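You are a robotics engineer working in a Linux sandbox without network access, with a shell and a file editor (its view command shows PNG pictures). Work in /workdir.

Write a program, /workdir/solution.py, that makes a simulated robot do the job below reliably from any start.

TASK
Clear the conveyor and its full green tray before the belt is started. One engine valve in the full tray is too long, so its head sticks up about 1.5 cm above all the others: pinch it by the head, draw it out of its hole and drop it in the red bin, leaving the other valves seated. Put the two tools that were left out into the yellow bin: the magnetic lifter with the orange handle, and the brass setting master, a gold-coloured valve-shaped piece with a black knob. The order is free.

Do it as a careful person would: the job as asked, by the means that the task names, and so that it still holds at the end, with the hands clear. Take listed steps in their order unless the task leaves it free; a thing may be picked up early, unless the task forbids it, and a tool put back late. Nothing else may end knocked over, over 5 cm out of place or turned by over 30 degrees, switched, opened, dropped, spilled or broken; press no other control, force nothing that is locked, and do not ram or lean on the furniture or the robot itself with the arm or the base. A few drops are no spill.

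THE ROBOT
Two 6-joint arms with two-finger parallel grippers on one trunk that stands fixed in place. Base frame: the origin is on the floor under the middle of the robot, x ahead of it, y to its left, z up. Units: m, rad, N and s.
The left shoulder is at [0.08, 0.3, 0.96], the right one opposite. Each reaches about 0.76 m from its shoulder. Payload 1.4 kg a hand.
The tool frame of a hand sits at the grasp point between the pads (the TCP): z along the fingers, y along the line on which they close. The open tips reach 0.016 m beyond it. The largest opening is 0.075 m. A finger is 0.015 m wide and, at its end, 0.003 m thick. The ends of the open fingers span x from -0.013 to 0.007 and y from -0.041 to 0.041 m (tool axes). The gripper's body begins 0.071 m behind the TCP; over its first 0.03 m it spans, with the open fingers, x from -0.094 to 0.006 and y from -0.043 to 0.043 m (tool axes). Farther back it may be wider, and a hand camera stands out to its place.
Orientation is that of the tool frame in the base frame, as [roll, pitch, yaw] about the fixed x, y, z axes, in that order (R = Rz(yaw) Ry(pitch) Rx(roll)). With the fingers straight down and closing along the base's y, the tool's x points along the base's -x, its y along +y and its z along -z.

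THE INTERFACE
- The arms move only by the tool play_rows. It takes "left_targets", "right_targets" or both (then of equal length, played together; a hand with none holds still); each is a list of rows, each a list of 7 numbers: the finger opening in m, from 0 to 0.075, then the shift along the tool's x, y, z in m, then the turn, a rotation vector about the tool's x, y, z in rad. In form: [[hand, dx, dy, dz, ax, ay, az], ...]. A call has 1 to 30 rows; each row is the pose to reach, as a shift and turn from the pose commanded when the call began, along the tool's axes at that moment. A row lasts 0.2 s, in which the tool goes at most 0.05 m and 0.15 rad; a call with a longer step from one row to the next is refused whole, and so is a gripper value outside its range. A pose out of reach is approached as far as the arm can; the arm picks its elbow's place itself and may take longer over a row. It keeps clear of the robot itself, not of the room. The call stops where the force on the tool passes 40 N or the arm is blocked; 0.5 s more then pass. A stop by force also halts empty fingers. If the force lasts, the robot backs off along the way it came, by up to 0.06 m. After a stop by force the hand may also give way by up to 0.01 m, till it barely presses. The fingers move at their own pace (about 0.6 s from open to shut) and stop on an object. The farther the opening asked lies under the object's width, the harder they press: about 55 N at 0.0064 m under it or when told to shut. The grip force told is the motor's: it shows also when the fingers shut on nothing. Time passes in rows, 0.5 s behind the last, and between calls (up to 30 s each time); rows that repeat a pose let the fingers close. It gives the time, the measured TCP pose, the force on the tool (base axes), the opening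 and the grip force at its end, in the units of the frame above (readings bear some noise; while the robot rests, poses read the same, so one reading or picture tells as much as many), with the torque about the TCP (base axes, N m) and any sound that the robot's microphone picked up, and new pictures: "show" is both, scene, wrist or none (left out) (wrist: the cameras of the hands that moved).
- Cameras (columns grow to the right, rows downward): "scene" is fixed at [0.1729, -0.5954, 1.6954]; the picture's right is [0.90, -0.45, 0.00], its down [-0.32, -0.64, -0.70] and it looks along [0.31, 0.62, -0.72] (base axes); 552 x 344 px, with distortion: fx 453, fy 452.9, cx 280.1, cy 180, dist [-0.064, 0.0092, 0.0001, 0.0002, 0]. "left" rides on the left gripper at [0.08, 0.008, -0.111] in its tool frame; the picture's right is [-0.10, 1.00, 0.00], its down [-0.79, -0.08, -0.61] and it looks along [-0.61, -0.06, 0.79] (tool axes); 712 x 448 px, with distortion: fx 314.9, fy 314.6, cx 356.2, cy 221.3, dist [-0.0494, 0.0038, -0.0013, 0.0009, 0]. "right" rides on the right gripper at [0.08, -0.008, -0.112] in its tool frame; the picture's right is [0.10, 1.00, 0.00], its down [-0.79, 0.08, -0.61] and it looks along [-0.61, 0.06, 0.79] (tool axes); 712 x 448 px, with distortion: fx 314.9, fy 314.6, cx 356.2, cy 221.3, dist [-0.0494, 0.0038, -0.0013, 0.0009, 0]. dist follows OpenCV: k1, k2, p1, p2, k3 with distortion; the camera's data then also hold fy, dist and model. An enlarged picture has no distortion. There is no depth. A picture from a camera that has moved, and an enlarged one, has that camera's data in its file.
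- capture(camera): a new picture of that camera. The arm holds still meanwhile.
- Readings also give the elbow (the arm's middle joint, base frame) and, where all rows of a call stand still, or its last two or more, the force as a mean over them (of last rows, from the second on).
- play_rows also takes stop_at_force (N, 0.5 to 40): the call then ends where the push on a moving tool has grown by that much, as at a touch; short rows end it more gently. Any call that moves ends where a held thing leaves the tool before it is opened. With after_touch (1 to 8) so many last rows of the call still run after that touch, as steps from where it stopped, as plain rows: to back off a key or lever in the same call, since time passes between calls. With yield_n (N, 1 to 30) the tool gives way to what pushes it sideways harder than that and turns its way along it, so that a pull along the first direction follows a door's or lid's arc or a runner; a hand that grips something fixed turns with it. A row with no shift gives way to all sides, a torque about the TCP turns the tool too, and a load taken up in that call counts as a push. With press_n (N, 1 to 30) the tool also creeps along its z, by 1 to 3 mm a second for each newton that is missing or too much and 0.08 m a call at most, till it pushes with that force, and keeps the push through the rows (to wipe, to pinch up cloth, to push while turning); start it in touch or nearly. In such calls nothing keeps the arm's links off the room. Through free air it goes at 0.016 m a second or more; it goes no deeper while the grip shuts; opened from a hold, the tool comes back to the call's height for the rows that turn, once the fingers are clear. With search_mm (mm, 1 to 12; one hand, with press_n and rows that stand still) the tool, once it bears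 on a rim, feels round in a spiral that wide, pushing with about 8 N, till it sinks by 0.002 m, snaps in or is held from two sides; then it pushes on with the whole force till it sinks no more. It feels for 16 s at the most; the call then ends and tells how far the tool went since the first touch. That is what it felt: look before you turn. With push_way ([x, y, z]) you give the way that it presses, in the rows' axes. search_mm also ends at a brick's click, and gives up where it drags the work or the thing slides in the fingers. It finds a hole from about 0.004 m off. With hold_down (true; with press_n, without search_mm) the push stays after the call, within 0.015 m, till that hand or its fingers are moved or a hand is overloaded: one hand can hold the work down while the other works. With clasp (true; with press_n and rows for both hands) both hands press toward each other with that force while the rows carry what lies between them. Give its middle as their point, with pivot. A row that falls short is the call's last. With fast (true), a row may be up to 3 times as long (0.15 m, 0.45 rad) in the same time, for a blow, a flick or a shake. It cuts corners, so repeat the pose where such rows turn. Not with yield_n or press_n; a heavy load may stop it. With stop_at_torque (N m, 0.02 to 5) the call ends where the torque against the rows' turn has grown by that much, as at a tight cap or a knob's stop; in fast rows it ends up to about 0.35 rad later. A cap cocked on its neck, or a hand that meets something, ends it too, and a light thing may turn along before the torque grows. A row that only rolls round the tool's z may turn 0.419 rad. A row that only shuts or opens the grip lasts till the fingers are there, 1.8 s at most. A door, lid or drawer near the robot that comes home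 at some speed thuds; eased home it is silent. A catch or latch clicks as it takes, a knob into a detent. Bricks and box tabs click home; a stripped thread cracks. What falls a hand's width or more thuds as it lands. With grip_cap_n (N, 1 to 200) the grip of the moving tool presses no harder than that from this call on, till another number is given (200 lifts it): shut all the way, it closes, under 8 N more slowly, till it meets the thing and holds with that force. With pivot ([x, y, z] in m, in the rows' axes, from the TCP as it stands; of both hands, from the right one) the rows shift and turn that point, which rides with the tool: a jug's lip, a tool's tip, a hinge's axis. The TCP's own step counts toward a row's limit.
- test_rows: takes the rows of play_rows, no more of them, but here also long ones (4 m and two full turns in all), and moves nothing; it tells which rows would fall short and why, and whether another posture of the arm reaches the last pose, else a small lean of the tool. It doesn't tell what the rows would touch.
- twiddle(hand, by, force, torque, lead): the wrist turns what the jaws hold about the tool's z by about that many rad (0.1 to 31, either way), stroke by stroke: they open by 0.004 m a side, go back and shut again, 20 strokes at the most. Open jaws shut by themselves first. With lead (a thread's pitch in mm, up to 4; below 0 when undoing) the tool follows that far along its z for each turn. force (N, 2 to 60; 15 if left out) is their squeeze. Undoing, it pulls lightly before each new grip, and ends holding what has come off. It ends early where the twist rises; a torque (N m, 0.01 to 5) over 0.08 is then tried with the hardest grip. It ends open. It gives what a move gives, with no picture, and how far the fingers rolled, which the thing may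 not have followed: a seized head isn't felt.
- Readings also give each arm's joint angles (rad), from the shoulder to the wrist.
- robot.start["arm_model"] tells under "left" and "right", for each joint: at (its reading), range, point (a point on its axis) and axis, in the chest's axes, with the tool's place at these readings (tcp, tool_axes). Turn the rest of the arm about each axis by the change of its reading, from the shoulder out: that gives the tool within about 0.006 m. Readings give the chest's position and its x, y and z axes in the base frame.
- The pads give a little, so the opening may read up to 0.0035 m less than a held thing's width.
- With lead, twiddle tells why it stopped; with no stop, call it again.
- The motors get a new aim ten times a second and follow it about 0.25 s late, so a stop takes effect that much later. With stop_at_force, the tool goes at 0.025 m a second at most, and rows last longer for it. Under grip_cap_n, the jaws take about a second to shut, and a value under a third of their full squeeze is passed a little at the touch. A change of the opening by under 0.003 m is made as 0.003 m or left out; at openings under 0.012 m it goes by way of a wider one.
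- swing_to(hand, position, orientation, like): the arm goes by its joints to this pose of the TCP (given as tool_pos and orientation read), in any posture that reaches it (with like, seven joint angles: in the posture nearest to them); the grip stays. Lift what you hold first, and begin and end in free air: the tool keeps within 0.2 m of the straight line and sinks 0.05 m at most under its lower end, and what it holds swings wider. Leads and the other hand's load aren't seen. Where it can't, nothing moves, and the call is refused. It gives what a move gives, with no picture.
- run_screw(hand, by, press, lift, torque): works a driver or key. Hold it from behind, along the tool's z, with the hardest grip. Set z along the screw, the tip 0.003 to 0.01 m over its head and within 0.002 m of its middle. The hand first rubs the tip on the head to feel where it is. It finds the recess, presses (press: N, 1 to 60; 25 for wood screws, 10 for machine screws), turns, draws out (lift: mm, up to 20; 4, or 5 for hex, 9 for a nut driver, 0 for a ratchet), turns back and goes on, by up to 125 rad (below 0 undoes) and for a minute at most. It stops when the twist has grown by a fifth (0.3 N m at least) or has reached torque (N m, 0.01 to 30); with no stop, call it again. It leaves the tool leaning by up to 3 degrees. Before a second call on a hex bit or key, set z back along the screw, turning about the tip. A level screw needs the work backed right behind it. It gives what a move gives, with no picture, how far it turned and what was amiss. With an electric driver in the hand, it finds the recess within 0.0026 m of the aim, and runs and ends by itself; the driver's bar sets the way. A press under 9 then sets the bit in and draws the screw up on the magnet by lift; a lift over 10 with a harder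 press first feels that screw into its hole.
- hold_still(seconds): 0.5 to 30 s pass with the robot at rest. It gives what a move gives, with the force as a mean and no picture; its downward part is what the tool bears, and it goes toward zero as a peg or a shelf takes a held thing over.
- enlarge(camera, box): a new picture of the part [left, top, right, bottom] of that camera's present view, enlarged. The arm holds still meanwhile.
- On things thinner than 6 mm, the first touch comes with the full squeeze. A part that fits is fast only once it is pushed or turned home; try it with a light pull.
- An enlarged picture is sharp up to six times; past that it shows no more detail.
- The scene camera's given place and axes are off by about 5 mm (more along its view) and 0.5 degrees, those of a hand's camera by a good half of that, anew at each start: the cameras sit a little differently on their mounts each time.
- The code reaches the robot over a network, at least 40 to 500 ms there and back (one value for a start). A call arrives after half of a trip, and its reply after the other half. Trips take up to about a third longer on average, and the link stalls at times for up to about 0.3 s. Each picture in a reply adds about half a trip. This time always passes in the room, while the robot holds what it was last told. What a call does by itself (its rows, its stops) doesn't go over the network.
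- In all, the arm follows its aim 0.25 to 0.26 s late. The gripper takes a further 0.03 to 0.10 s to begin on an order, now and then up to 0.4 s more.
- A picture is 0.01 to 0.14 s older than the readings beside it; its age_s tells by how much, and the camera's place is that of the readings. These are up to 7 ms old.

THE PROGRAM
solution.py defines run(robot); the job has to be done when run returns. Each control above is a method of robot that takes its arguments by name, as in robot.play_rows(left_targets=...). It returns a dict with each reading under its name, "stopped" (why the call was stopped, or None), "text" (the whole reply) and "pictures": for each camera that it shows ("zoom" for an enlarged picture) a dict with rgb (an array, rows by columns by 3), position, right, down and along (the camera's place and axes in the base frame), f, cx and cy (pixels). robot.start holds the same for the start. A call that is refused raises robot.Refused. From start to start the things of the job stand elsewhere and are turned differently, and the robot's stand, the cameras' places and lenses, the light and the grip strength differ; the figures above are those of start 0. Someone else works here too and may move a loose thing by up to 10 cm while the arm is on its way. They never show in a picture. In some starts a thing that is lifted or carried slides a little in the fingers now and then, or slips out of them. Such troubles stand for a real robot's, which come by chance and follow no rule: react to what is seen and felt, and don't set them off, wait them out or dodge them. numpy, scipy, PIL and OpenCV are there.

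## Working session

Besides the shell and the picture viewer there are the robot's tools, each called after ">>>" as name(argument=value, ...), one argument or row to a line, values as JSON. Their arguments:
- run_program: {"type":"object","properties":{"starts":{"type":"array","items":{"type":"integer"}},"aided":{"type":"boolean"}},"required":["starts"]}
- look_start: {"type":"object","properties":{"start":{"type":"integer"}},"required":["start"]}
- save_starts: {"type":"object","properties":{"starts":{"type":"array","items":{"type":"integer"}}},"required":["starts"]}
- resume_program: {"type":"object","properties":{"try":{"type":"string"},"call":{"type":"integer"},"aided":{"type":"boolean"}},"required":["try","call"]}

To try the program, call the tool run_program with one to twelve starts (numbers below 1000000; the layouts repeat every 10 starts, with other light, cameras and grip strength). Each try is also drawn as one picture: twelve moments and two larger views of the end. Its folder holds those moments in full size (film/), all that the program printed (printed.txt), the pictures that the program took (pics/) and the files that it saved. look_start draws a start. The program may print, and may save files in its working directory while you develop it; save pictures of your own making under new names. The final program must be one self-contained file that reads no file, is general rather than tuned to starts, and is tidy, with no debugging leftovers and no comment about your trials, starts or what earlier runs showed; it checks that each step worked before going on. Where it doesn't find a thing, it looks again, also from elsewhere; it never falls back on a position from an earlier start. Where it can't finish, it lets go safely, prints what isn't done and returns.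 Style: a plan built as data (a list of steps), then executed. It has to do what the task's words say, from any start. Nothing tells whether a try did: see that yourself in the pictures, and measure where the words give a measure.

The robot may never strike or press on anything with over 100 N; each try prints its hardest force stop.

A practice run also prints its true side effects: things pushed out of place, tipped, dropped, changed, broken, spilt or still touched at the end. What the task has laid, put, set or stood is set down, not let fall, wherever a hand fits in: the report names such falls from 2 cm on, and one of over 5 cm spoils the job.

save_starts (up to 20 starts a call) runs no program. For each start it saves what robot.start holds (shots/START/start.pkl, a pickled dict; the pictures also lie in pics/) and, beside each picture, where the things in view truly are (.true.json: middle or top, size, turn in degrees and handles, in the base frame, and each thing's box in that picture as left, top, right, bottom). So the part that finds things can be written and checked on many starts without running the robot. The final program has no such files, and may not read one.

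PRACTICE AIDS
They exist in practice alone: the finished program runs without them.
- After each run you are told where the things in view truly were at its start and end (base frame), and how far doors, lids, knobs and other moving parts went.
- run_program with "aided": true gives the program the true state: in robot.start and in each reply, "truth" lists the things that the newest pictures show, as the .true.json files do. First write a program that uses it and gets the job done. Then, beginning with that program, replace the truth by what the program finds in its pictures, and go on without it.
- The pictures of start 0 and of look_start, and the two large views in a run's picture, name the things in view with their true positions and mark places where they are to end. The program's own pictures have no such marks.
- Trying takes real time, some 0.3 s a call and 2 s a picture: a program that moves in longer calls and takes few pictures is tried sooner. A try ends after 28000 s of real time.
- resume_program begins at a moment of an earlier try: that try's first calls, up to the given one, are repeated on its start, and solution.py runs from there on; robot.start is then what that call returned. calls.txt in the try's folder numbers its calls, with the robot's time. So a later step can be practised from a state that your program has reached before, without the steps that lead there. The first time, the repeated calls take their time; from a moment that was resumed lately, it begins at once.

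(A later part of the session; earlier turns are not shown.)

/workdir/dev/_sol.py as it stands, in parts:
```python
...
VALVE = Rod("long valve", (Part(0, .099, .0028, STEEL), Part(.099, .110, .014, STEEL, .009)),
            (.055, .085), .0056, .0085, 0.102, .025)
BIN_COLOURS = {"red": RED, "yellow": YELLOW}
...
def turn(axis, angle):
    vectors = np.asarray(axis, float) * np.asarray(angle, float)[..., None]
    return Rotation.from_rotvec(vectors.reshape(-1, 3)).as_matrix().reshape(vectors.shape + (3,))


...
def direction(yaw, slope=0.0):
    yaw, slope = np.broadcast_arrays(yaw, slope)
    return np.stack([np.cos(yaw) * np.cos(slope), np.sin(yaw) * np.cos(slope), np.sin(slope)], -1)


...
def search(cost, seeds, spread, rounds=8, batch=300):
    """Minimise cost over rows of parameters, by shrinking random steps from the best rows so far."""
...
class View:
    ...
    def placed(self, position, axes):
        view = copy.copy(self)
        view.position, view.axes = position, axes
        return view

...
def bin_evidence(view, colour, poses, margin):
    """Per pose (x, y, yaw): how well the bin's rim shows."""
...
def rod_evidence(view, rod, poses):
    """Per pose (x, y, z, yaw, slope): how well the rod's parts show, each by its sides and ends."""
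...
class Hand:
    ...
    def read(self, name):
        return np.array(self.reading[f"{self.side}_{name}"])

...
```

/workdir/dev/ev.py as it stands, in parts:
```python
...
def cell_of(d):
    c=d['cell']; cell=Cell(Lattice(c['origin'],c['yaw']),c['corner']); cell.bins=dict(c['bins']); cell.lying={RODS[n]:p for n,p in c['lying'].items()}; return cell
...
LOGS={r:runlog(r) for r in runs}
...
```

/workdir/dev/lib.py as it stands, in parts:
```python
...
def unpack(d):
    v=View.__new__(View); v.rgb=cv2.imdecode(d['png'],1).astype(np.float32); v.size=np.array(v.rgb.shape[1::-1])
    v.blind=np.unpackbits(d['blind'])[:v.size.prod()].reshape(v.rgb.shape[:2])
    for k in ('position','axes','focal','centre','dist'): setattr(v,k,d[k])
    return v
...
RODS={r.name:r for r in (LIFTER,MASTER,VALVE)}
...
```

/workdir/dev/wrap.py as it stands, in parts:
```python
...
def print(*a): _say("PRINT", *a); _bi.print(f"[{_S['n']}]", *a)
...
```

```bash
cd /workdir/dev; cat > t23.py <<'EOF'
# bin fit with free camera height, in put views
from lib import *
from ev import LOGS, cell_of
for r,L in LOGS.items():
    for i,d in enumerate(L['views']):
        if d['where'].endswith('put') and r.startswith('011'):
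            v=unpack(d['view']); cell=cell_of(d); col='red' if d['side']=='right' else 'yellow'; out=[]
            for dz in (-0.012,-0.008,-0.004,0,0.004,0.008,0.012):
                w=v.placed(v.position+[0,0,dz],v.axes); c=BIN_COLOURS[col]
                pose,f=search(lambda p:-0.3*bin_evidence(w,c,p,0.006)-0.7*bin_evidence(w,c,p,0.002),cell.bins[col],[0.012,0.012,0.08],rounds=10,batch=100)
                out.append((bin_evidence(w,c,pose[None],0.002)[0],dz,pose))
            t=d['truth'][{'red':'reject bin','yellow':'rework bin'}[col]]['centre']; b=max(out,key=lambda o:o[0])
            n,m,a=d['load']; p,R=d['pose']; tl=d['truth'][{'long valve':'long engine valve'}.get(n,n)]['centre']
            print(r,i,col,' '.join(f'{o[0]:.2f}' for o in out),'| dz',b[1],'err',((b[2][:2]-t[:2])*1000).round(),'flat',((out[3][2][:2]-t[:2])*1000).round(),'load err',((p+R@m-tl)*1000).round())
EOF
python3 t23.py
```

```text
011_start2 12 yellow 0.30 0.32 0.38 0.50 0.50 0.49 0.43 | dz 0.004 err [-8. -7.] flat [ -9. -11.] load err [-9. -9. -0.]
011_start2 13 yellow 0.28 0.30 0.35 0.46 0.46 0.44 0.40 | dz 0.004 err [-8. -6.] flat [ -9. -12.] load err [-8. -8. -0.]
011_start2 14 yellow 0.33 0.35 0.38 0.39 0.48 0.45 0.37 | dz 0.004 err [-7. -2.] flat [-5.  1.] load err [-7. -5. -3.]
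011_start2 21 yellow 0.40 0.38 0.59 0.68 0.71 0.64 0.45 | dz 0.004 err [-6. -9.] flat [-8. -5.] load err [ -8. -10.   1.]
011_start2 22 yellow 0.40 0.40 0.56 0.60 0.69 0.62 0.56 | dz 0.004 err [ -7. -11.] flat [-9. -6.] load err [ -9. -11.   1.]
011_start2 23 yellow 0.36 0.37 0.42 0.48 0.54 0.48 0.51 | dz 0.004 err [-7. -9.] flat [-9. -8.] load err [ -9. -12.   1.]
011_start2 34 red 0.51 0.79 0.80 0.75 0.67 0.52 0.40 | dz -0.004 err [-0. -5.] flat [ 1. -4.] load err [ 2. -7.  6.]
011_start2 35 red 0.58 0.78 0.79 0.71 0.73 0.55 0.50 | dz -0.004 err [ 0. -5.] flat [3. 1.] load err [ 1. -5.  6.]
011_start2 36 red 0.41 0.58 0.69 0.63 0.50 0.50 0.57 | dz -0.004 err [ 1. -4.] flat [5. 1.] load err [ 2. -4.  6.]
011_start3 12 yellow 0.43 0.54 0.59 0.65 0.64 0.65 0.56 | dz 0 err [-5.  3.] flat [-5.  3.] load err [-5.  2.  0.]
011_start3 13 yellow 0.40 0.39 0.61 0.59 0.61 0.60 0.51 | dz -0.004 err [-8. -1.] flat [-7. -2.] load err [-5.  3. -2.]
011_start3 14 yellow 0.36 0.35 0.34 0.48 0.50 0.40 0.45 | dz 0.004 err [-6. -3.] flat [-5.  4.] load err [-5. -0. -1.]
011_start3 21 yellow 0.37 0.39 0.57 0.64 0.68 0.59 0.46 | dz 0.004 err [-6. -3.] flat [-6.  2.] load err [-7. -3.  2.]
011_start3 22 yellow 0.43 0.40 0.55 0.60 0.66 0.57 0.51 | dz 0.004 err [-5. -0.] flat [-6.  5.] load err [-6. -1.  2.]
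011_start3 23 yellow 0.39 0.36 0.40 0.52 0.51 0.48 0.50 | dz 0 err [-7.  5.] flat [-7.  5.] load err [-6. -2.  3.]
011_start3 34 red 0.37 0.47 0.87 0.84 0.77 0.51 0.58 | dz -0.004 err [-4.  1.] flat [-3.  2.] load err [3. 2. 2.]
011_start3 35 red 0.34 0.42 0.80 0.79 0.77 0.45 0.36 | dz -0.004 err [-3.  1.] flat [-2.  2.] load err [-1.  5. -0.]
011_start3 36 red 0.32 0.38 0.38 0.61 0.46 0.41 0.34 | dz 0 err [-2.  4.] flat [-2.  4.] load err [-0.  4.  1.]
011_start4 12 yellow 0.45 0.55 0.65 0.66 0.62 0.53 0.62 | dz 0 err [-1. -3.] flat [-1. -3.] load err [-2. -5.  1.]
011_start4 13 yellow 0.39 0.52 0.59 0.60 0.57 0.49 0.61 | dz 0.012 err [  4. -10.] flat [-3. -2.] load err [-2. -5. -0.]
011_start4 14 yellow 0.35 0.35 0.37 0.53 0.49 0.44 0.47 | dz 0 err [-1. -2.] flat [-1. -2.] load err [-3. -7.  1.]
011_start4 21 yellow 0.35 0.46 0.57 0.60 0.57 0.51 0.45 | dz 0 err [-4. -3.] flat [-4. -3.] load err [-3. -8. -0.]
011_start4 22 yellow 0.37 0.45 0.59 0.63 0.60 0.51 0.49 | dz 0 err [-4. -5.] flat [-4. -5.] load err [ -3. -11.   0.]
011_start4 23 yellow 0.35 0.37 0.40 0.53 0.52 0.47 0.51 | dz 0 err [-3. -2.] flat [-3. -2.] load err [ -3. -11.   1.]
011_start4 34 red 0.68 0.54 0.64 0.47 0.36 0.36 0.32 | dz -0.012 err [-6. -1.] flat [ 1. 12.] load err [-11.   1.  14.]
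011_start4 35 red 0.78 0.70 0.65 0.38 0.41 0.37 0.32 | dz -0.012 err [-4. -3.] flat [5. 5.] load err [-1.  2. 10.]
011_start4 36 red 0.57 0.54 0.52 0.44 0.29 0.31 0.33 | dz -0.012 err [-6. -3.] flat [ 8. 18.] load err [16.  6.  3.]
011_start4 39 red 0.69 0.74 0.39 0.47 0.45 0.52 0.54 | dz -0.008 err [-4.  4.] flat [20.  5.] load err [23.  3.  9.]
011_start4 40 red 0.71 0.82 0.49 0.47 0.53 0.56 0.33 | dz -0.008 err [-4.  2.] flat [21.  5.] load err [41. 10. 12.]
011_start4 41 red 0.28 0.55 0.42 0.27 0.28 0.28 0.27 | dz -0.008 err [-6. -3.] flat [-29.  -1.] load err [37. 10. 11.]
011_start6 12 yellow 0.37 0.41 0.51 0.61 0.62 0.61 0.47 | dz 0.004 err [ 3. 14.] flat [ 3. 18.] load err [ 3. 14. -1.]
011_start6 13 yellow 0.34 0.41 0.55 0.60 0.61 0.53 0.44 | dz 0.004 err [ 4. 15.] flat [ 4. 20.] load err [ 4. 15.  1.]
011_start6 14 yellow 0.35 0.36 0.35 0.52 0.50 0.45 0.45 | dz 0 err [ 4. 17.] flat [ 4. 17.] load err [ 2. 15.  2.]
011_start6 21 yellow 0.39 0.36 0.60 0.63 0.68 0.64 0.45 | dz 0.004 err [ 3. 15.] flat [ 1. 19.] load err [ 2. 12.  0.]
011_start6 22 yellow 0.36 0.41 0.52 0.62 0.69 0.64 0.54 | dz 0.004 err [ 2. 15.] flat [ 1. 19.] load err [ 2. 12.  1.]
011_start6 23 yellow 0.34 0.40 0.38 0.53 0.51 0.52 0.48 | dz 0 err [ 1. 19.] flat [ 1. 19.] load err [ 2. 10.  1.]
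011_start6 37 red 0.34 0.76 0.74 0.75 0.70 0.35 0.41 | dz -0.008 err [ 0. 18.] flat [ 3. 24.] load err [ 3. 19.  4.]
011_start6 38 red 0.43 0.76 0.76 0.75 0.57 0.44 0.40 | dz -0.004 err [ 4. 21.] flat [ 3. 25.] load err [ 0. 19.  6.]
011_start6 39 red 0.33 0.45 0.63 0.60 0.51 0.50 0.39 | dz -0.004 err [ 1. 21.] flat [ 5. 27.] load err [ 1. 19.  7.]
```

```bash
cd /workdir/dev; cat > t24.py <<'EOF'
# rod fit with free height, in pick views
from lib import *
import _sol
from ev import LOGS, cell_of
for r,L in LOGS.items():
    V=L['views']
    for i,d in enumerate(V):
        if d['where'].endswith('pick') and not d['load'] and r.startswith('011'):
            v=unpack(d['view']); n=next(e['load'][0] for e in V[i:] if e.get('load')); rod=RODS[n]; pose=cell_of(d).lying[rod]; out=[]
            for dz in np.arange(-0.012,0.0121,0.003):
                p,f=search(lambda q:-_sol.rod_evidence(v,rod,q),pose+[0,0,dz,0,0],(0.01,0.01,0,0.06,0),rounds=10,batch=200); out.append(-f)
            print(r,i,n[:6],round(d['pose'][0][2],3),' '.join(f'{o:.2f}' for o in out),'| dz',3*np.argmax(out)-12)
EOF
BL=0 PW=0.5 PATCH=p1.py python3 t24.py
```

```text
011_start2 8 magnet 0.89 0.55 0.65 0.68 0.64 0.58 0.58 0.56 0.53 0.51 | dz -6
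011_start2 9 magnet 0.851 0.49 0.64 0.71 0.61 0.61 0.59 0.55 0.51 0.48 | dz -6
011_start2 10 magnet 0.822 0.46 0.56 0.62 0.53 0.51 0.49 0.44 0.42 0.41 | dz -6
011_start2 17 brass  0.887 0.58 0.58 0.61 0.63 0.63 0.61 0.58 0.55 0.51 | dz -3
011_start2 18 brass  0.844 0.70 0.66 0.72 0.73 0.71 0.66 0.59 0.52 0.46 | dz -3
011_start2 19 brass  0.822 0.69 0.64 0.70 0.69 0.70 0.64 0.53 0.46 0.43 | dz 0
011_start3 8 magnet 0.89 0.51 0.49 0.51 0.49 0.49 0.46 0.46 0.46 0.45 | dz -6
011_start3 9 magnet 0.849 0.53 0.52 0.54 0.52 0.46 0.46 0.49 0.50 0.40 | dz -6
011_start3 10 magnet 0.824 0.54 0.52 0.53 0.50 0.47 0.46 0.46 0.46 0.43 | dz -12
011_start3 17 brass  0.889 0.61 0.64 0.65 0.65 0.65 0.64 0.63 0.61 0.57 | dz -3
011_start3 18 brass  0.846 0.65 0.68 0.73 0.71 0.68 0.65 0.61 0.56 0.50 | dz -6
011_start3 19 brass  0.822 0.65 0.62 0.68 0.70 0.68 0.64 0.60 0.52 0.45 | dz -3
011_start4 8 magnet 0.885 0.44 0.46 0.44 0.48 0.52 0.50 0.48 0.47 0.47 | dz 0
011_start4 9 magnet 0.848 0.49 0.51 0.53 0.54 0.53 0.56 0.51 0.51 0.52 | dz 3
011_start4 10 magnet 0.823 0.53 0.55 0.58 0.58 0.58 0.53 0.55 0.54 0.48 | dz -6
011_start4 17 brass  0.886 0.54 0.54 0.55 0.58 0.60 0.60 0.59 0.57 0.54 | dz 0
011_start4 18 brass  0.845 0.64 0.65 0.63 0.69 0.66 0.66 0.64 0.57 0.47 | dz -3
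011_start4 19 brass  0.824 0.72 0.72 0.67 0.69 0.70 0.72 0.65 0.55 0.54 | dz -9
011_start6 8 magnet 0.889 0.48 0.44 0.45 0.49 0.46 0.47 0.45 0.46 0.49 | dz 12
011_start6 9 magnet 0.845 0.44 0.42 0.43 0.46 0.48 0.45 0.43 0.46 0.48 | dz 12
011_start6 10 magnet 0.823 0.55 0.57 0.54 0.54 0.55 0.52 0.51 0.55 0.53 | dz -9
011_start6 17 brass  0.888 0.54 0.56 0.58 0.61 0.61 0.60 0.58 0.54 0.51 | dz 0
011_start6 18 brass  0.848 0.66 0.64 0.65 0.67 0.69 0.68 0.62 0.56 0.50 | dz 0
011_start6 19 brass  0.821 0.65 0.61 0.64 0.67 0.69 0.66 0.57 0.49 0.44 | dz 0
```

```bash
cd /workdir/dev; cat > t25.py <<'EOF'
# in-hand valve: evidence against the angle about the head
from lib import *
import _sol
from ev import LOGS, cell_of
flat = turn([1, 0, 0], -np.pi / 2)
for r,L in LOGS.items():
    V=L['views']; first=None
    for i,d in enumerate(V):
        if d.get('load') and d['load'][0]=='long valve':
            n,m,a=d['load']
            if first is None: first=np.arctan2(a[2],a[0]); head=m+a*0.054
            v=unpack(d['view']).placed(flat@d['camera'][0],flat@d['camera'][1]); out=[]
            for da in np.radians(np.arange(-20,41,5)):
                def poses(q): return np.c_[q[:,:2]-0.054*direction(first+da)[:2],np.zeros(len(q)),np.full(len(q),first+da),np.zeros(len(q))]
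                h=(flat@head)[:2]
                p,f=search(lambda q:-_sol.rod_evidence(v,VALVE,poses(q))+0.02*((q-h)**2).sum(1)/0.004**2,h,(0.003,0.003),rounds=5,batch=60); out.append(-f)
            p,R=d['pose']; print(r,i,' '.join(f'{o:.2f}' for o in out),'| best',5*np.argmax(out)-20, 'tilt',d['truth']['long engine valve']['tilt'], 'model',np.degrees(np.arccos((R@(direction(first)@flat))[2])).round())
EOF
echo "            -20  -15  -10  -5   0    5    10   15   20   25   30   35   40"; BL=1 SH=1 PW=0.5 PATCH=p1.py python3 t25.py;  BL=1 SH=1 PW=0.5 CT=0.5 PATCH=p1.py python3 t25.py
```

```text
            -20  -15  -10  -5   0    5    10   15   20   25   30   35   40
010_start0 35 0.23 0.23 0.24 0.23 0.21 0.21 0.24 0.28 0.40 0.38 0.34 0.25 0.22 | best 20 tilt 4 model 4.0
010_start0 36 0.19 0.23 0.31 0.36 0.40 0.38 0.55 0.58 0.52 0.43 0.31 0.34 0.36 | best 15 tilt 53 model 55.0
010_start0 37 0.19 0.19 0.21 0.31 0.43 0.46 0.50 0.53 0.53 0.43 0.39 0.39 0.39 | best 20 tilt 54 model 57.0
010_start0 38 0.25 0.24 0.23 0.26 0.35 0.39 0.39 0.37 0.39 0.37 0.35 0.20 0.30 | best 5 tilt 54 model 56.0
011_start2 33 0.24 0.28 0.25 0.25 0.32 0.31 0.32 0.33 0.42 0.33 0.27 0.18 0.20 | best 20 tilt 2 model 2.0
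011_start2 34 0.36 0.39 0.48 0.53 0.66 0.58 0.56 0.50 0.44 0.34 0.31 0.30 0.34 | best 0 tilt 55 model 56.0
011_start2 35 0.38 0.41 0.49 0.50 0.66 0.61 0.56 0.49 0.38 0.32 0.28 0.31 0.33 | best 0 tilt 55 model 56.0
011_start2 36 0.34 0.34 0.41 0.46 0.49 0.46 0.45 0.37 0.36 0.33 0.29 0.31 0.29 | best 0 tilt 56 model 57.0
011_start3 33 0.27 0.28 0.27 0.26 0.31 0.31 0.32 0.36 0.37 0.27 0.22 0.15 0.18 | best 20 tilt 3 model 2.0
011_start3 34 0.48 0.53 0.62 0.62 0.67 0.60 0.60 0.54 0.40 0.41 0.42 0.46 0.42 | best 0 tilt 53 model 53.0
011_start3 35 0.46 0.50 0.57 0.62 0.72 0.62 0.54 0.49 0.39 0.40 0.44 0.44 0.40 | best 0 tilt 54 model 54.0
011_start3 36 0.39 0.39 0.43 0.54 0.53 0.50 0.43 0.44 0.39 0.35 0.25 0.20 0.32 | best -5 tilt 54 model 54.0
011_start4 33 0.27 0.25 0.27 0.28 0.26 0.24 0.23 0.31 0.32 0.32 0.36 0.39 0.33 | best 35 tilt 7 model 0.0
011_start4 34 0.23 0.23 0.25 0.27 0.30 0.31 0.33 0.37 0.37 0.39 0.41 0.41 0.33 | best 35 tilt 48 model 55.0
011_start4 35 0.21 0.20 0.22 0.23 0.26 0.27 0.32 0.35 0.39 0.43 0.43 0.44 0.35 | best 35 tilt 50 model 57.0
011_start4 36 0.22 0.22 0.21 0.21 0.24 0.27 0.27 0.31 0.29 0.27 0.32 0.31 0.34 | best 40 tilt 52 model 59.0
011_start4 38 0.23 0.22 0.20 0.20 0.22 0.25 0.26 0.32 0.30 0.32 0.34 0.32 0.30 | best 30 tilt 52 model 61.0
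011_start4 39 0.24 0.24 0.22 0.22 0.24 0.24 0.27 0.29 0.32 0.35 0.38 0.32 0.25 | best 30 tilt 43 model 48.0
011_start4 40 0.26 0.26 0.24 0.23 0.22 0.26 0.26 0.32 0.36 0.40 0.44 0.44 0.38 | best 35 tilt 41 model 45.0
011_start4 41 0.35 0.35 0.35 0.35 0.38 0.42 0.43 0.40 0.48 0.44 0.45 0.41 0.38 | best 20 tilt 42 model 46.0
011_start6 36 0.30 0.32 0.33 0.33 0.35 0.31 0.30 0.28 0.29 0.20 0.23 0.23 0.21 | best 0 tilt 3 model 2.0
011_start6 37 0.46 0.48 0.49 0.54 0.61 0.55 0.35 0.25 0.33 0.37 0.40 0.40 0.36 | best 0 tilt 56 model 56.0
011_start6 38 0.44 0.46 0.50 0.55 0.63 0.49 0.31 0.25 0.31 0.37 0.37 0.41 0.38 | best 0 tilt 56 model 56.0
011_start6 39 0.46 0.45 0.47 0.53 0.57 0.47 0.41 0.33 0.29 0.27 0.22 0.26 0.25 | best 0 tilt 56 model 56.0
010_start0 35 0.23 0.23 0.24 0.23 0.21 0.21 0.24 0.28 0.40 0.32 0.24 0.23 0.18 | best 20 tilt 4 model 4.0
010_start0 36 0.18 0.23 0.32 0.36 0.40 0.38 0.55 0.42 0.44 0.43 0.33 0.17 0.18 | best 10 tilt 53 model 55.0
010_start0 37 0.17 0.17 0.20 0.27 0.43 0.46 0.50 0.53 0.40 0.43 0.39 0.18 0.17 | best 15 tilt 54 model 57.0
010_start0 38 0.12 0.17 0.17 0.17 0.27 0.28 0.32 0.29 0.32 0.35 0.31 0.17 0.19 | best 25 tilt 54 model 56.0
011_start2 33 0.24 0.28 0.22 0.24 0.32 0.31 0.30 0.31 0.39 0.23 0.18 0.15 0.10 | best 20 tilt 2 model 2.0
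011_start2 34 0.32 0.38 0.48 0.52 0.62 0.50 0.47 0.48 0.40 0.31 0.13 0.15 0.15 | best 0 tilt 55 model 56.0
011_start2 35 0.33 0.38 0.46 0.47 0.65 0.52 0.48 0.45 0.34 0.23 0.14 0.15 0.16 | best 0 tilt 55 model 56.0
011_start2 36 0.33 0.34 0.40 0.42 0.39 0.45 0.34 0.37 0.36 0.30 0.27 0.26 0.27 | best 5 tilt 56 model 57.0
011_start3 33 0.26 0.28 0.28 0.26 0.32 0.31 0.32 0.36 0.37 0.23 0.19 0.15 0.13 | best 20 tilt 3 model 2.0
011_start3 34 0.46 0.49 0.60 0.61 0.67 0.60 0.47 0.54 0.40 0.41 0.21 0.22 0.21 | best 0 tilt 53 model 53.0
011_start3 35 0.40 0.50 0.56 0.63 0.68 0.56 0.43 0.48 0.35 0.35 0.21 0.20 0.19 | best 0 tilt 54 model 54.0
011_start3 36 0.32 0.35 0.43 0.53 0.48 0.39 0.42 0.44 0.37 0.30 0.26 0.12 0.23 | best -5 tilt 54 model 54.0
011_start4 33 0.27 0.25 0.27 0.27 0.26 0.24 0.23 0.32 0.32 0.31 0.36 0.30 0.33 | best 30 tilt 7 model 0.0
011_start4 34 0.20 0.13 0.17 0.16 0.22 0.25 0.22 0.36 0.36 0.39 0.41 0.38 0.22 | best 30 tilt 48 model 55.0
011_start4 35 0.21 0.18 0.22 0.23 0.26 0.25 0.30 0.30 0.38 0.40 0.43 0.44 0.33 | best 35 tilt 50 model 57.0
011_start4 36 0.22 0.21 0.21 0.21 0.23 0.20 0.27 0.31 0.17 0.27 0.31 0.15 0.32 | best 40 tilt 52 model 59.0
011_start4 38 0.23 0.22 0.20 0.20 0.21 0.25 0.25 0.30 0.15 0.31 0.34 0.32 0.30 | best 30 tilt 52 model 61.0
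011_start4 39 0.12 0.12 0.11 0.11 0.12 0.12 0.14 0.19 0.23 0.32 0.33 0.21 0.10 | best 30 tilt 43 model 48.0
011_start4 40 0.17 0.16 0.12 0.16 0.15 0.14 0.17 0.25 0.17 0.20 0.44 0.42 0.32 | best 30 tilt 41 model 45.0
011_start4 41 0.33 0.34 0.34 0.31 0.35 0.40 0.43 0.38 0.42 0.41 0.38 0.34 0.34 | best 10 tilt 42 model 46.0
011_start6 36 0.30 0.32 0.33 0.33 0.35 0.32 0.30 0.24 0.22 0.17 0.15 0.17 0.15 | best 0 tilt 3 model 2.0
011_start6 37 0.45 0.48 0.50 0.54 0.61 0.51 0.32 0.18 0.16 0.18 0.19 0.25 0.26 | best 0 tilt 56 model 56.0
011_start6 38 0.43 0.46 0.50 0.55 0.59 0.48 0.27 0.17 0.19 0.18 0.18 0.19 0.34 | best 0 tilt 56 model 56.0
011_start6 39 0.40 0.41 0.43 0.53 0.56 0.44 0.40 0.28 0.19 0.23 0.17 0.26 0.24 | best 0 tilt 56 model 56.0
```

```bash
cd /workdir/dev; python3 - <<'EOF'
s=open('t25.py').read()
old=s[s.index("                def poses"):s.index("            p,R=d['pose']")]
new='''                def poses(q): return np.c_[q[:,:3]-0.054*direction(first+da,q[:,3]),np.full(len(q),first+da),q[:,3]]
                h=np.r_[flat@head,0]
                p,f=search(lambda q:-_sol.rod_evidence(v,VALVE,poses(q))+0.02*(((q-h)/[.004,.004,.002,.1])**2).sum(1),h,(0.003,0.003,0.001,0.05),rounds=7,batch=100); out.append(-f)
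'''
open('t25.py','w').write(s.replace(old,new))
EOF
echo "            -20  -15  -10  -5   0    5    10   15   20   25   30   35   40"; BL=1 SH=1 PW=0.5 PATCH=p1.py python3 t25.py > /tmp/o1 &  BL=1 SH=1 PW=0.5 CT=0.5 PATCH=p1.py python3 t25.py > /tmp/o2; wait; cat /tmp/o1; echo; cat /tmp/o2
```

```text
            -20  -15  -10  -5   0    5    10   15   20   25   30   35   40
010_start0 35 0.28 0.30 0.29 0.31 0.30 0.31 0.33 0.32 0.42 0.39 0.27 0.31 0.30 | best 20 tilt 4 model 4.0
010_start0 36 0.46 0.50 0.53 0.54 0.63 0.63 0.60 0.59 0.53 0.48 0.47 0.40 0.38 | best 5 tilt 53 model 55.0
010_start0 37 0.46 0.46 0.50 0.55 0.66 0.63 0.52 0.54 0.54 0.51 0.51 0.43 0.42 | best 0 tilt 54 model 57.0
010_start0 38 0.35 0.35 0.33 0.39 0.43 0.45 0.44 0.39 0.39 0.40 0.40 0.34 0.39 | best 5 tilt 54 model 56.0
011_start2 33 0.26 0.29 0.28 0.31 0.33 0.31 0.34 0.37 0.44 0.39 0.32 0.30 0.31 | best 20 tilt 2 model 2.0
011_start2 34 0.49 0.50 0.56 0.60 0.67 0.58 0.57 0.52 0.50 0.48 0.41 0.38 0.38 | best 0 tilt 55 model 56.0
011_start2 35 0.51 0.50 0.58 0.54 0.69 0.62 0.59 0.57 0.53 0.46 0.43 0.38 0.35 | best 0 tilt 55 model 56.0
011_start2 36 0.40 0.40 0.46 0.49 0.50 0.46 0.46 0.44 0.40 0.41 0.41 0.37 0.39 | best 0 tilt 56 model 57.0
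011_start3 33 0.27 0.30 0.27 0.31 0.32 0.33 0.34 0.38 0.47 0.38 0.34 0.33 0.36 | best 20 tilt 3 model 2.0
011_start3 34 0.52 0.55 0.63 0.62 0.67 0.64 0.64 0.65 0.58 0.56 0.45 0.48 0.47 | best 0 tilt 53 model 53.0
011_start3 35 0.47 0.52 0.57 0.63 0.72 0.63 0.57 0.58 0.55 0.51 0.48 0.47 0.46 | best 0 tilt 54 model 54.0
011_start3 36 0.42 0.41 0.43 0.55 0.54 0.51 0.48 0.48 0.48 0.48 0.43 0.40 0.32 | best -5 tilt 54 model 54.0
011_start4 33 0.31 0.29 0.33 0.35 0.34 0.39 0.40 0.40 0.41 0.43 0.43 0.39 0.37 | best 25 tilt 7 model 0.0
011_start4 34 0.44 0.43 0.47 0.49 0.52 0.60 0.63 0.52 0.49 0.50 0.41 0.40 0.37 | best 10 tilt 48 model 55.0
011_start4 35 0.44 0.44 0.46 0.49 0.53 0.56 0.63 0.59 0.57 0.53 0.50 0.43 0.36 | best 10 tilt 50 model 57.0
011_start4 36 0.34 0.35 0.36 0.35 0.39 0.48 0.44 0.48 0.48 0.47 0.37 0.39 0.37 | best 20 tilt 52 model 59.0
011_start4 38 0.36 0.36 0.34 0.32 0.34 0.42 0.41 0.42 0.40 0.41 0.40 0.37 0.37 | best 15 tilt 52 model 61.0
011_start4 39 0.44 0.45 0.45 0.46 0.51 0.53 0.60 0.52 0.42 0.42 0.38 0.39 0.36 | best 10 tilt 43 model 48.0
011_start4 40 0.44 0.45 0.46 0.45 0.54 0.57 0.59 0.57 0.52 0.52 0.48 0.46 0.44 | best 10 tilt 41 model 45.0
011_start4 41 0.41 0.42 0.42 0.41 0.45 0.46 0.53 0.49 0.49 0.47 0.44 0.47 0.52 | best 10 tilt 42 model 46.0
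011_start6 36 0.31 0.33 0.34 0.34 0.37 0.33 0.34 0.34 0.49 0.42 0.40 0.34 0.31 | best 20 tilt 3 model 2.0
011_start6 37 0.48 0.49 0.50 0.57 0.64 0.58 0.54 0.53 0.51 0.43 0.41 0.40 0.39 | best 0 tilt 56 model 56.0
011_start6 38 0.47 0.47 0.53 0.57 0.68 0.57 0.54 0.52 0.48 0.43 0.44 0.43 0.38 | best 0 tilt 56 model 56.0
011_start6 39 0.47 0.47 0.48 0.56 0.60 0.57 0.56 0.49 0.52 0.48 0.45 0.36 0.37 | best 0 tilt 56 model 56.0

010_start0 35 0.28 0.30 0.29 0.30 0.30 0.31 0.33 0.32 0.42 0.32 0.27 0.31 0.28 | best 20 tilt 4 model 4.0
010_start0 36 0.46 0.50 0.53 0.54 0.62 0.63 0.60 0.51 0.50 0.48 0.47 0.39 0.37 | best 5 tilt 53 model 55.0
010_start0 37 0.45 0.46 0.50 0.55 0.66 0.62 0.52 0.53 0.52 0.40 0.50 0.41 0.42 | best 0 tilt 54 model 57.0
010_start0 38 0.34 0.35 0.32 0.33 0.43 0.44 0.43 0.37 0.35 0.38 0.36 0.35 0.33 | best 5 tilt 54 model 56.0
011_start2 33 0.26 0.28 0.27 0.28 0.33 0.31 0.31 0.36 0.43 0.37 0.31 0.27 0.21 | best 20 tilt 2 model 2.0
011_start2 34 0.49 0.48 0.56 0.59 0.66 0.55 0.55 0.47 0.49 0.46 0.41 0.37 0.33 | best 0 tilt 55 model 56.0
011_start2 35 0.47 0.48 0.57 0.54 0.68 0.55 0.56 0.52 0.50 0.44 0.41 0.36 0.35 | best 0 tilt 55 model 56.0
011_start2 36 0.37 0.39 0.46 0.48 0.44 0.44 0.45 0.43 0.41 0.41 0.41 0.36 0.38 | best -5 tilt 56 model 57.0
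011_start3 33 0.28 0.30 0.28 0.28 0.32 0.33 0.34 0.38 0.47 0.37 0.34 0.28 0.33 | best 20 tilt 3 model 2.0
011_start3 34 0.48 0.54 0.53 0.62 0.67 0.64 0.63 0.63 0.50 0.53 0.44 0.47 0.47 | best 0 tilt 53 model 53.0
011_start3 35 0.46 0.52 0.56 0.63 0.72 0.60 0.56 0.57 0.48 0.53 0.46 0.46 0.41 | best 0 tilt 54 model 54.0
011_start3 36 0.41 0.38 0.43 0.55 0.50 0.47 0.44 0.48 0.48 0.47 0.39 0.39 0.31 | best -5 tilt 54 model 54.0
011_start4 33 0.32 0.30 0.33 0.35 0.34 0.40 0.40 0.40 0.40 0.42 0.41 0.38 0.33 | best 25 tilt 7 model 0.0
011_start4 34 0.43 0.42 0.46 0.49 0.53 0.59 0.63 0.51 0.47 0.48 0.43 0.40 0.32 | best 10 tilt 48 model 55.0
011_start4 35 0.44 0.43 0.46 0.49 0.53 0.57 0.63 0.59 0.56 0.54 0.46 0.38 0.38 | best 10 tilt 50 model 57.0
011_start4 36 0.34 0.34 0.35 0.35 0.37 0.47 0.44 0.48 0.48 0.39 0.37 0.39 0.34 | best 15 tilt 52 model 59.0
011_start4 38 0.36 0.35 0.34 0.32 0.35 0.43 0.39 0.35 0.40 0.38 0.41 0.36 0.35 | best 5 tilt 52 model 61.0
011_start4 39 0.41 0.43 0.45 0.46 0.50 0.48 0.55 0.40 0.39 0.41 0.33 0.37 0.32 | best 10 tilt 43 model 48.0
011_start4 40 0.44 0.45 0.43 0.45 0.54 0.56 0.55 0.57 0.47 0.46 0.44 0.38 0.40 | best 15 tilt 41 model 45.0
011_start4 41 0.40 0.40 0.41 0.40 0.43 0.46 0.51 0.48 0.46 0.38 0.43 0.35 0.33 | best 10 tilt 42 model 46.0
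011_start6 36 0.31 0.33 0.34 0.34 0.37 0.33 0.34 0.34 0.50 0.39 0.40 0.28 0.29 | best 20 tilt 3 model 2.0
011_start6 37 0.47 0.49 0.50 0.57 0.63 0.58 0.53 0.54 0.49 0.42 0.38 0.38 0.32 | best 0 tilt 56 model 56.0
011_start6 38 0.46 0.46 0.50 0.57 0.67 0.54 0.54 0.48 0.45 0.33 0.33 0.37 0.36 | best 0 tilt 56 model 56.0
011_start6 39 0.41 0.41 0.47 0.54 0.58 0.50 0.54 0.47 0.50 0.48 0.43 0.36 0.35 | best 0 tilt 56 model 56.0
```

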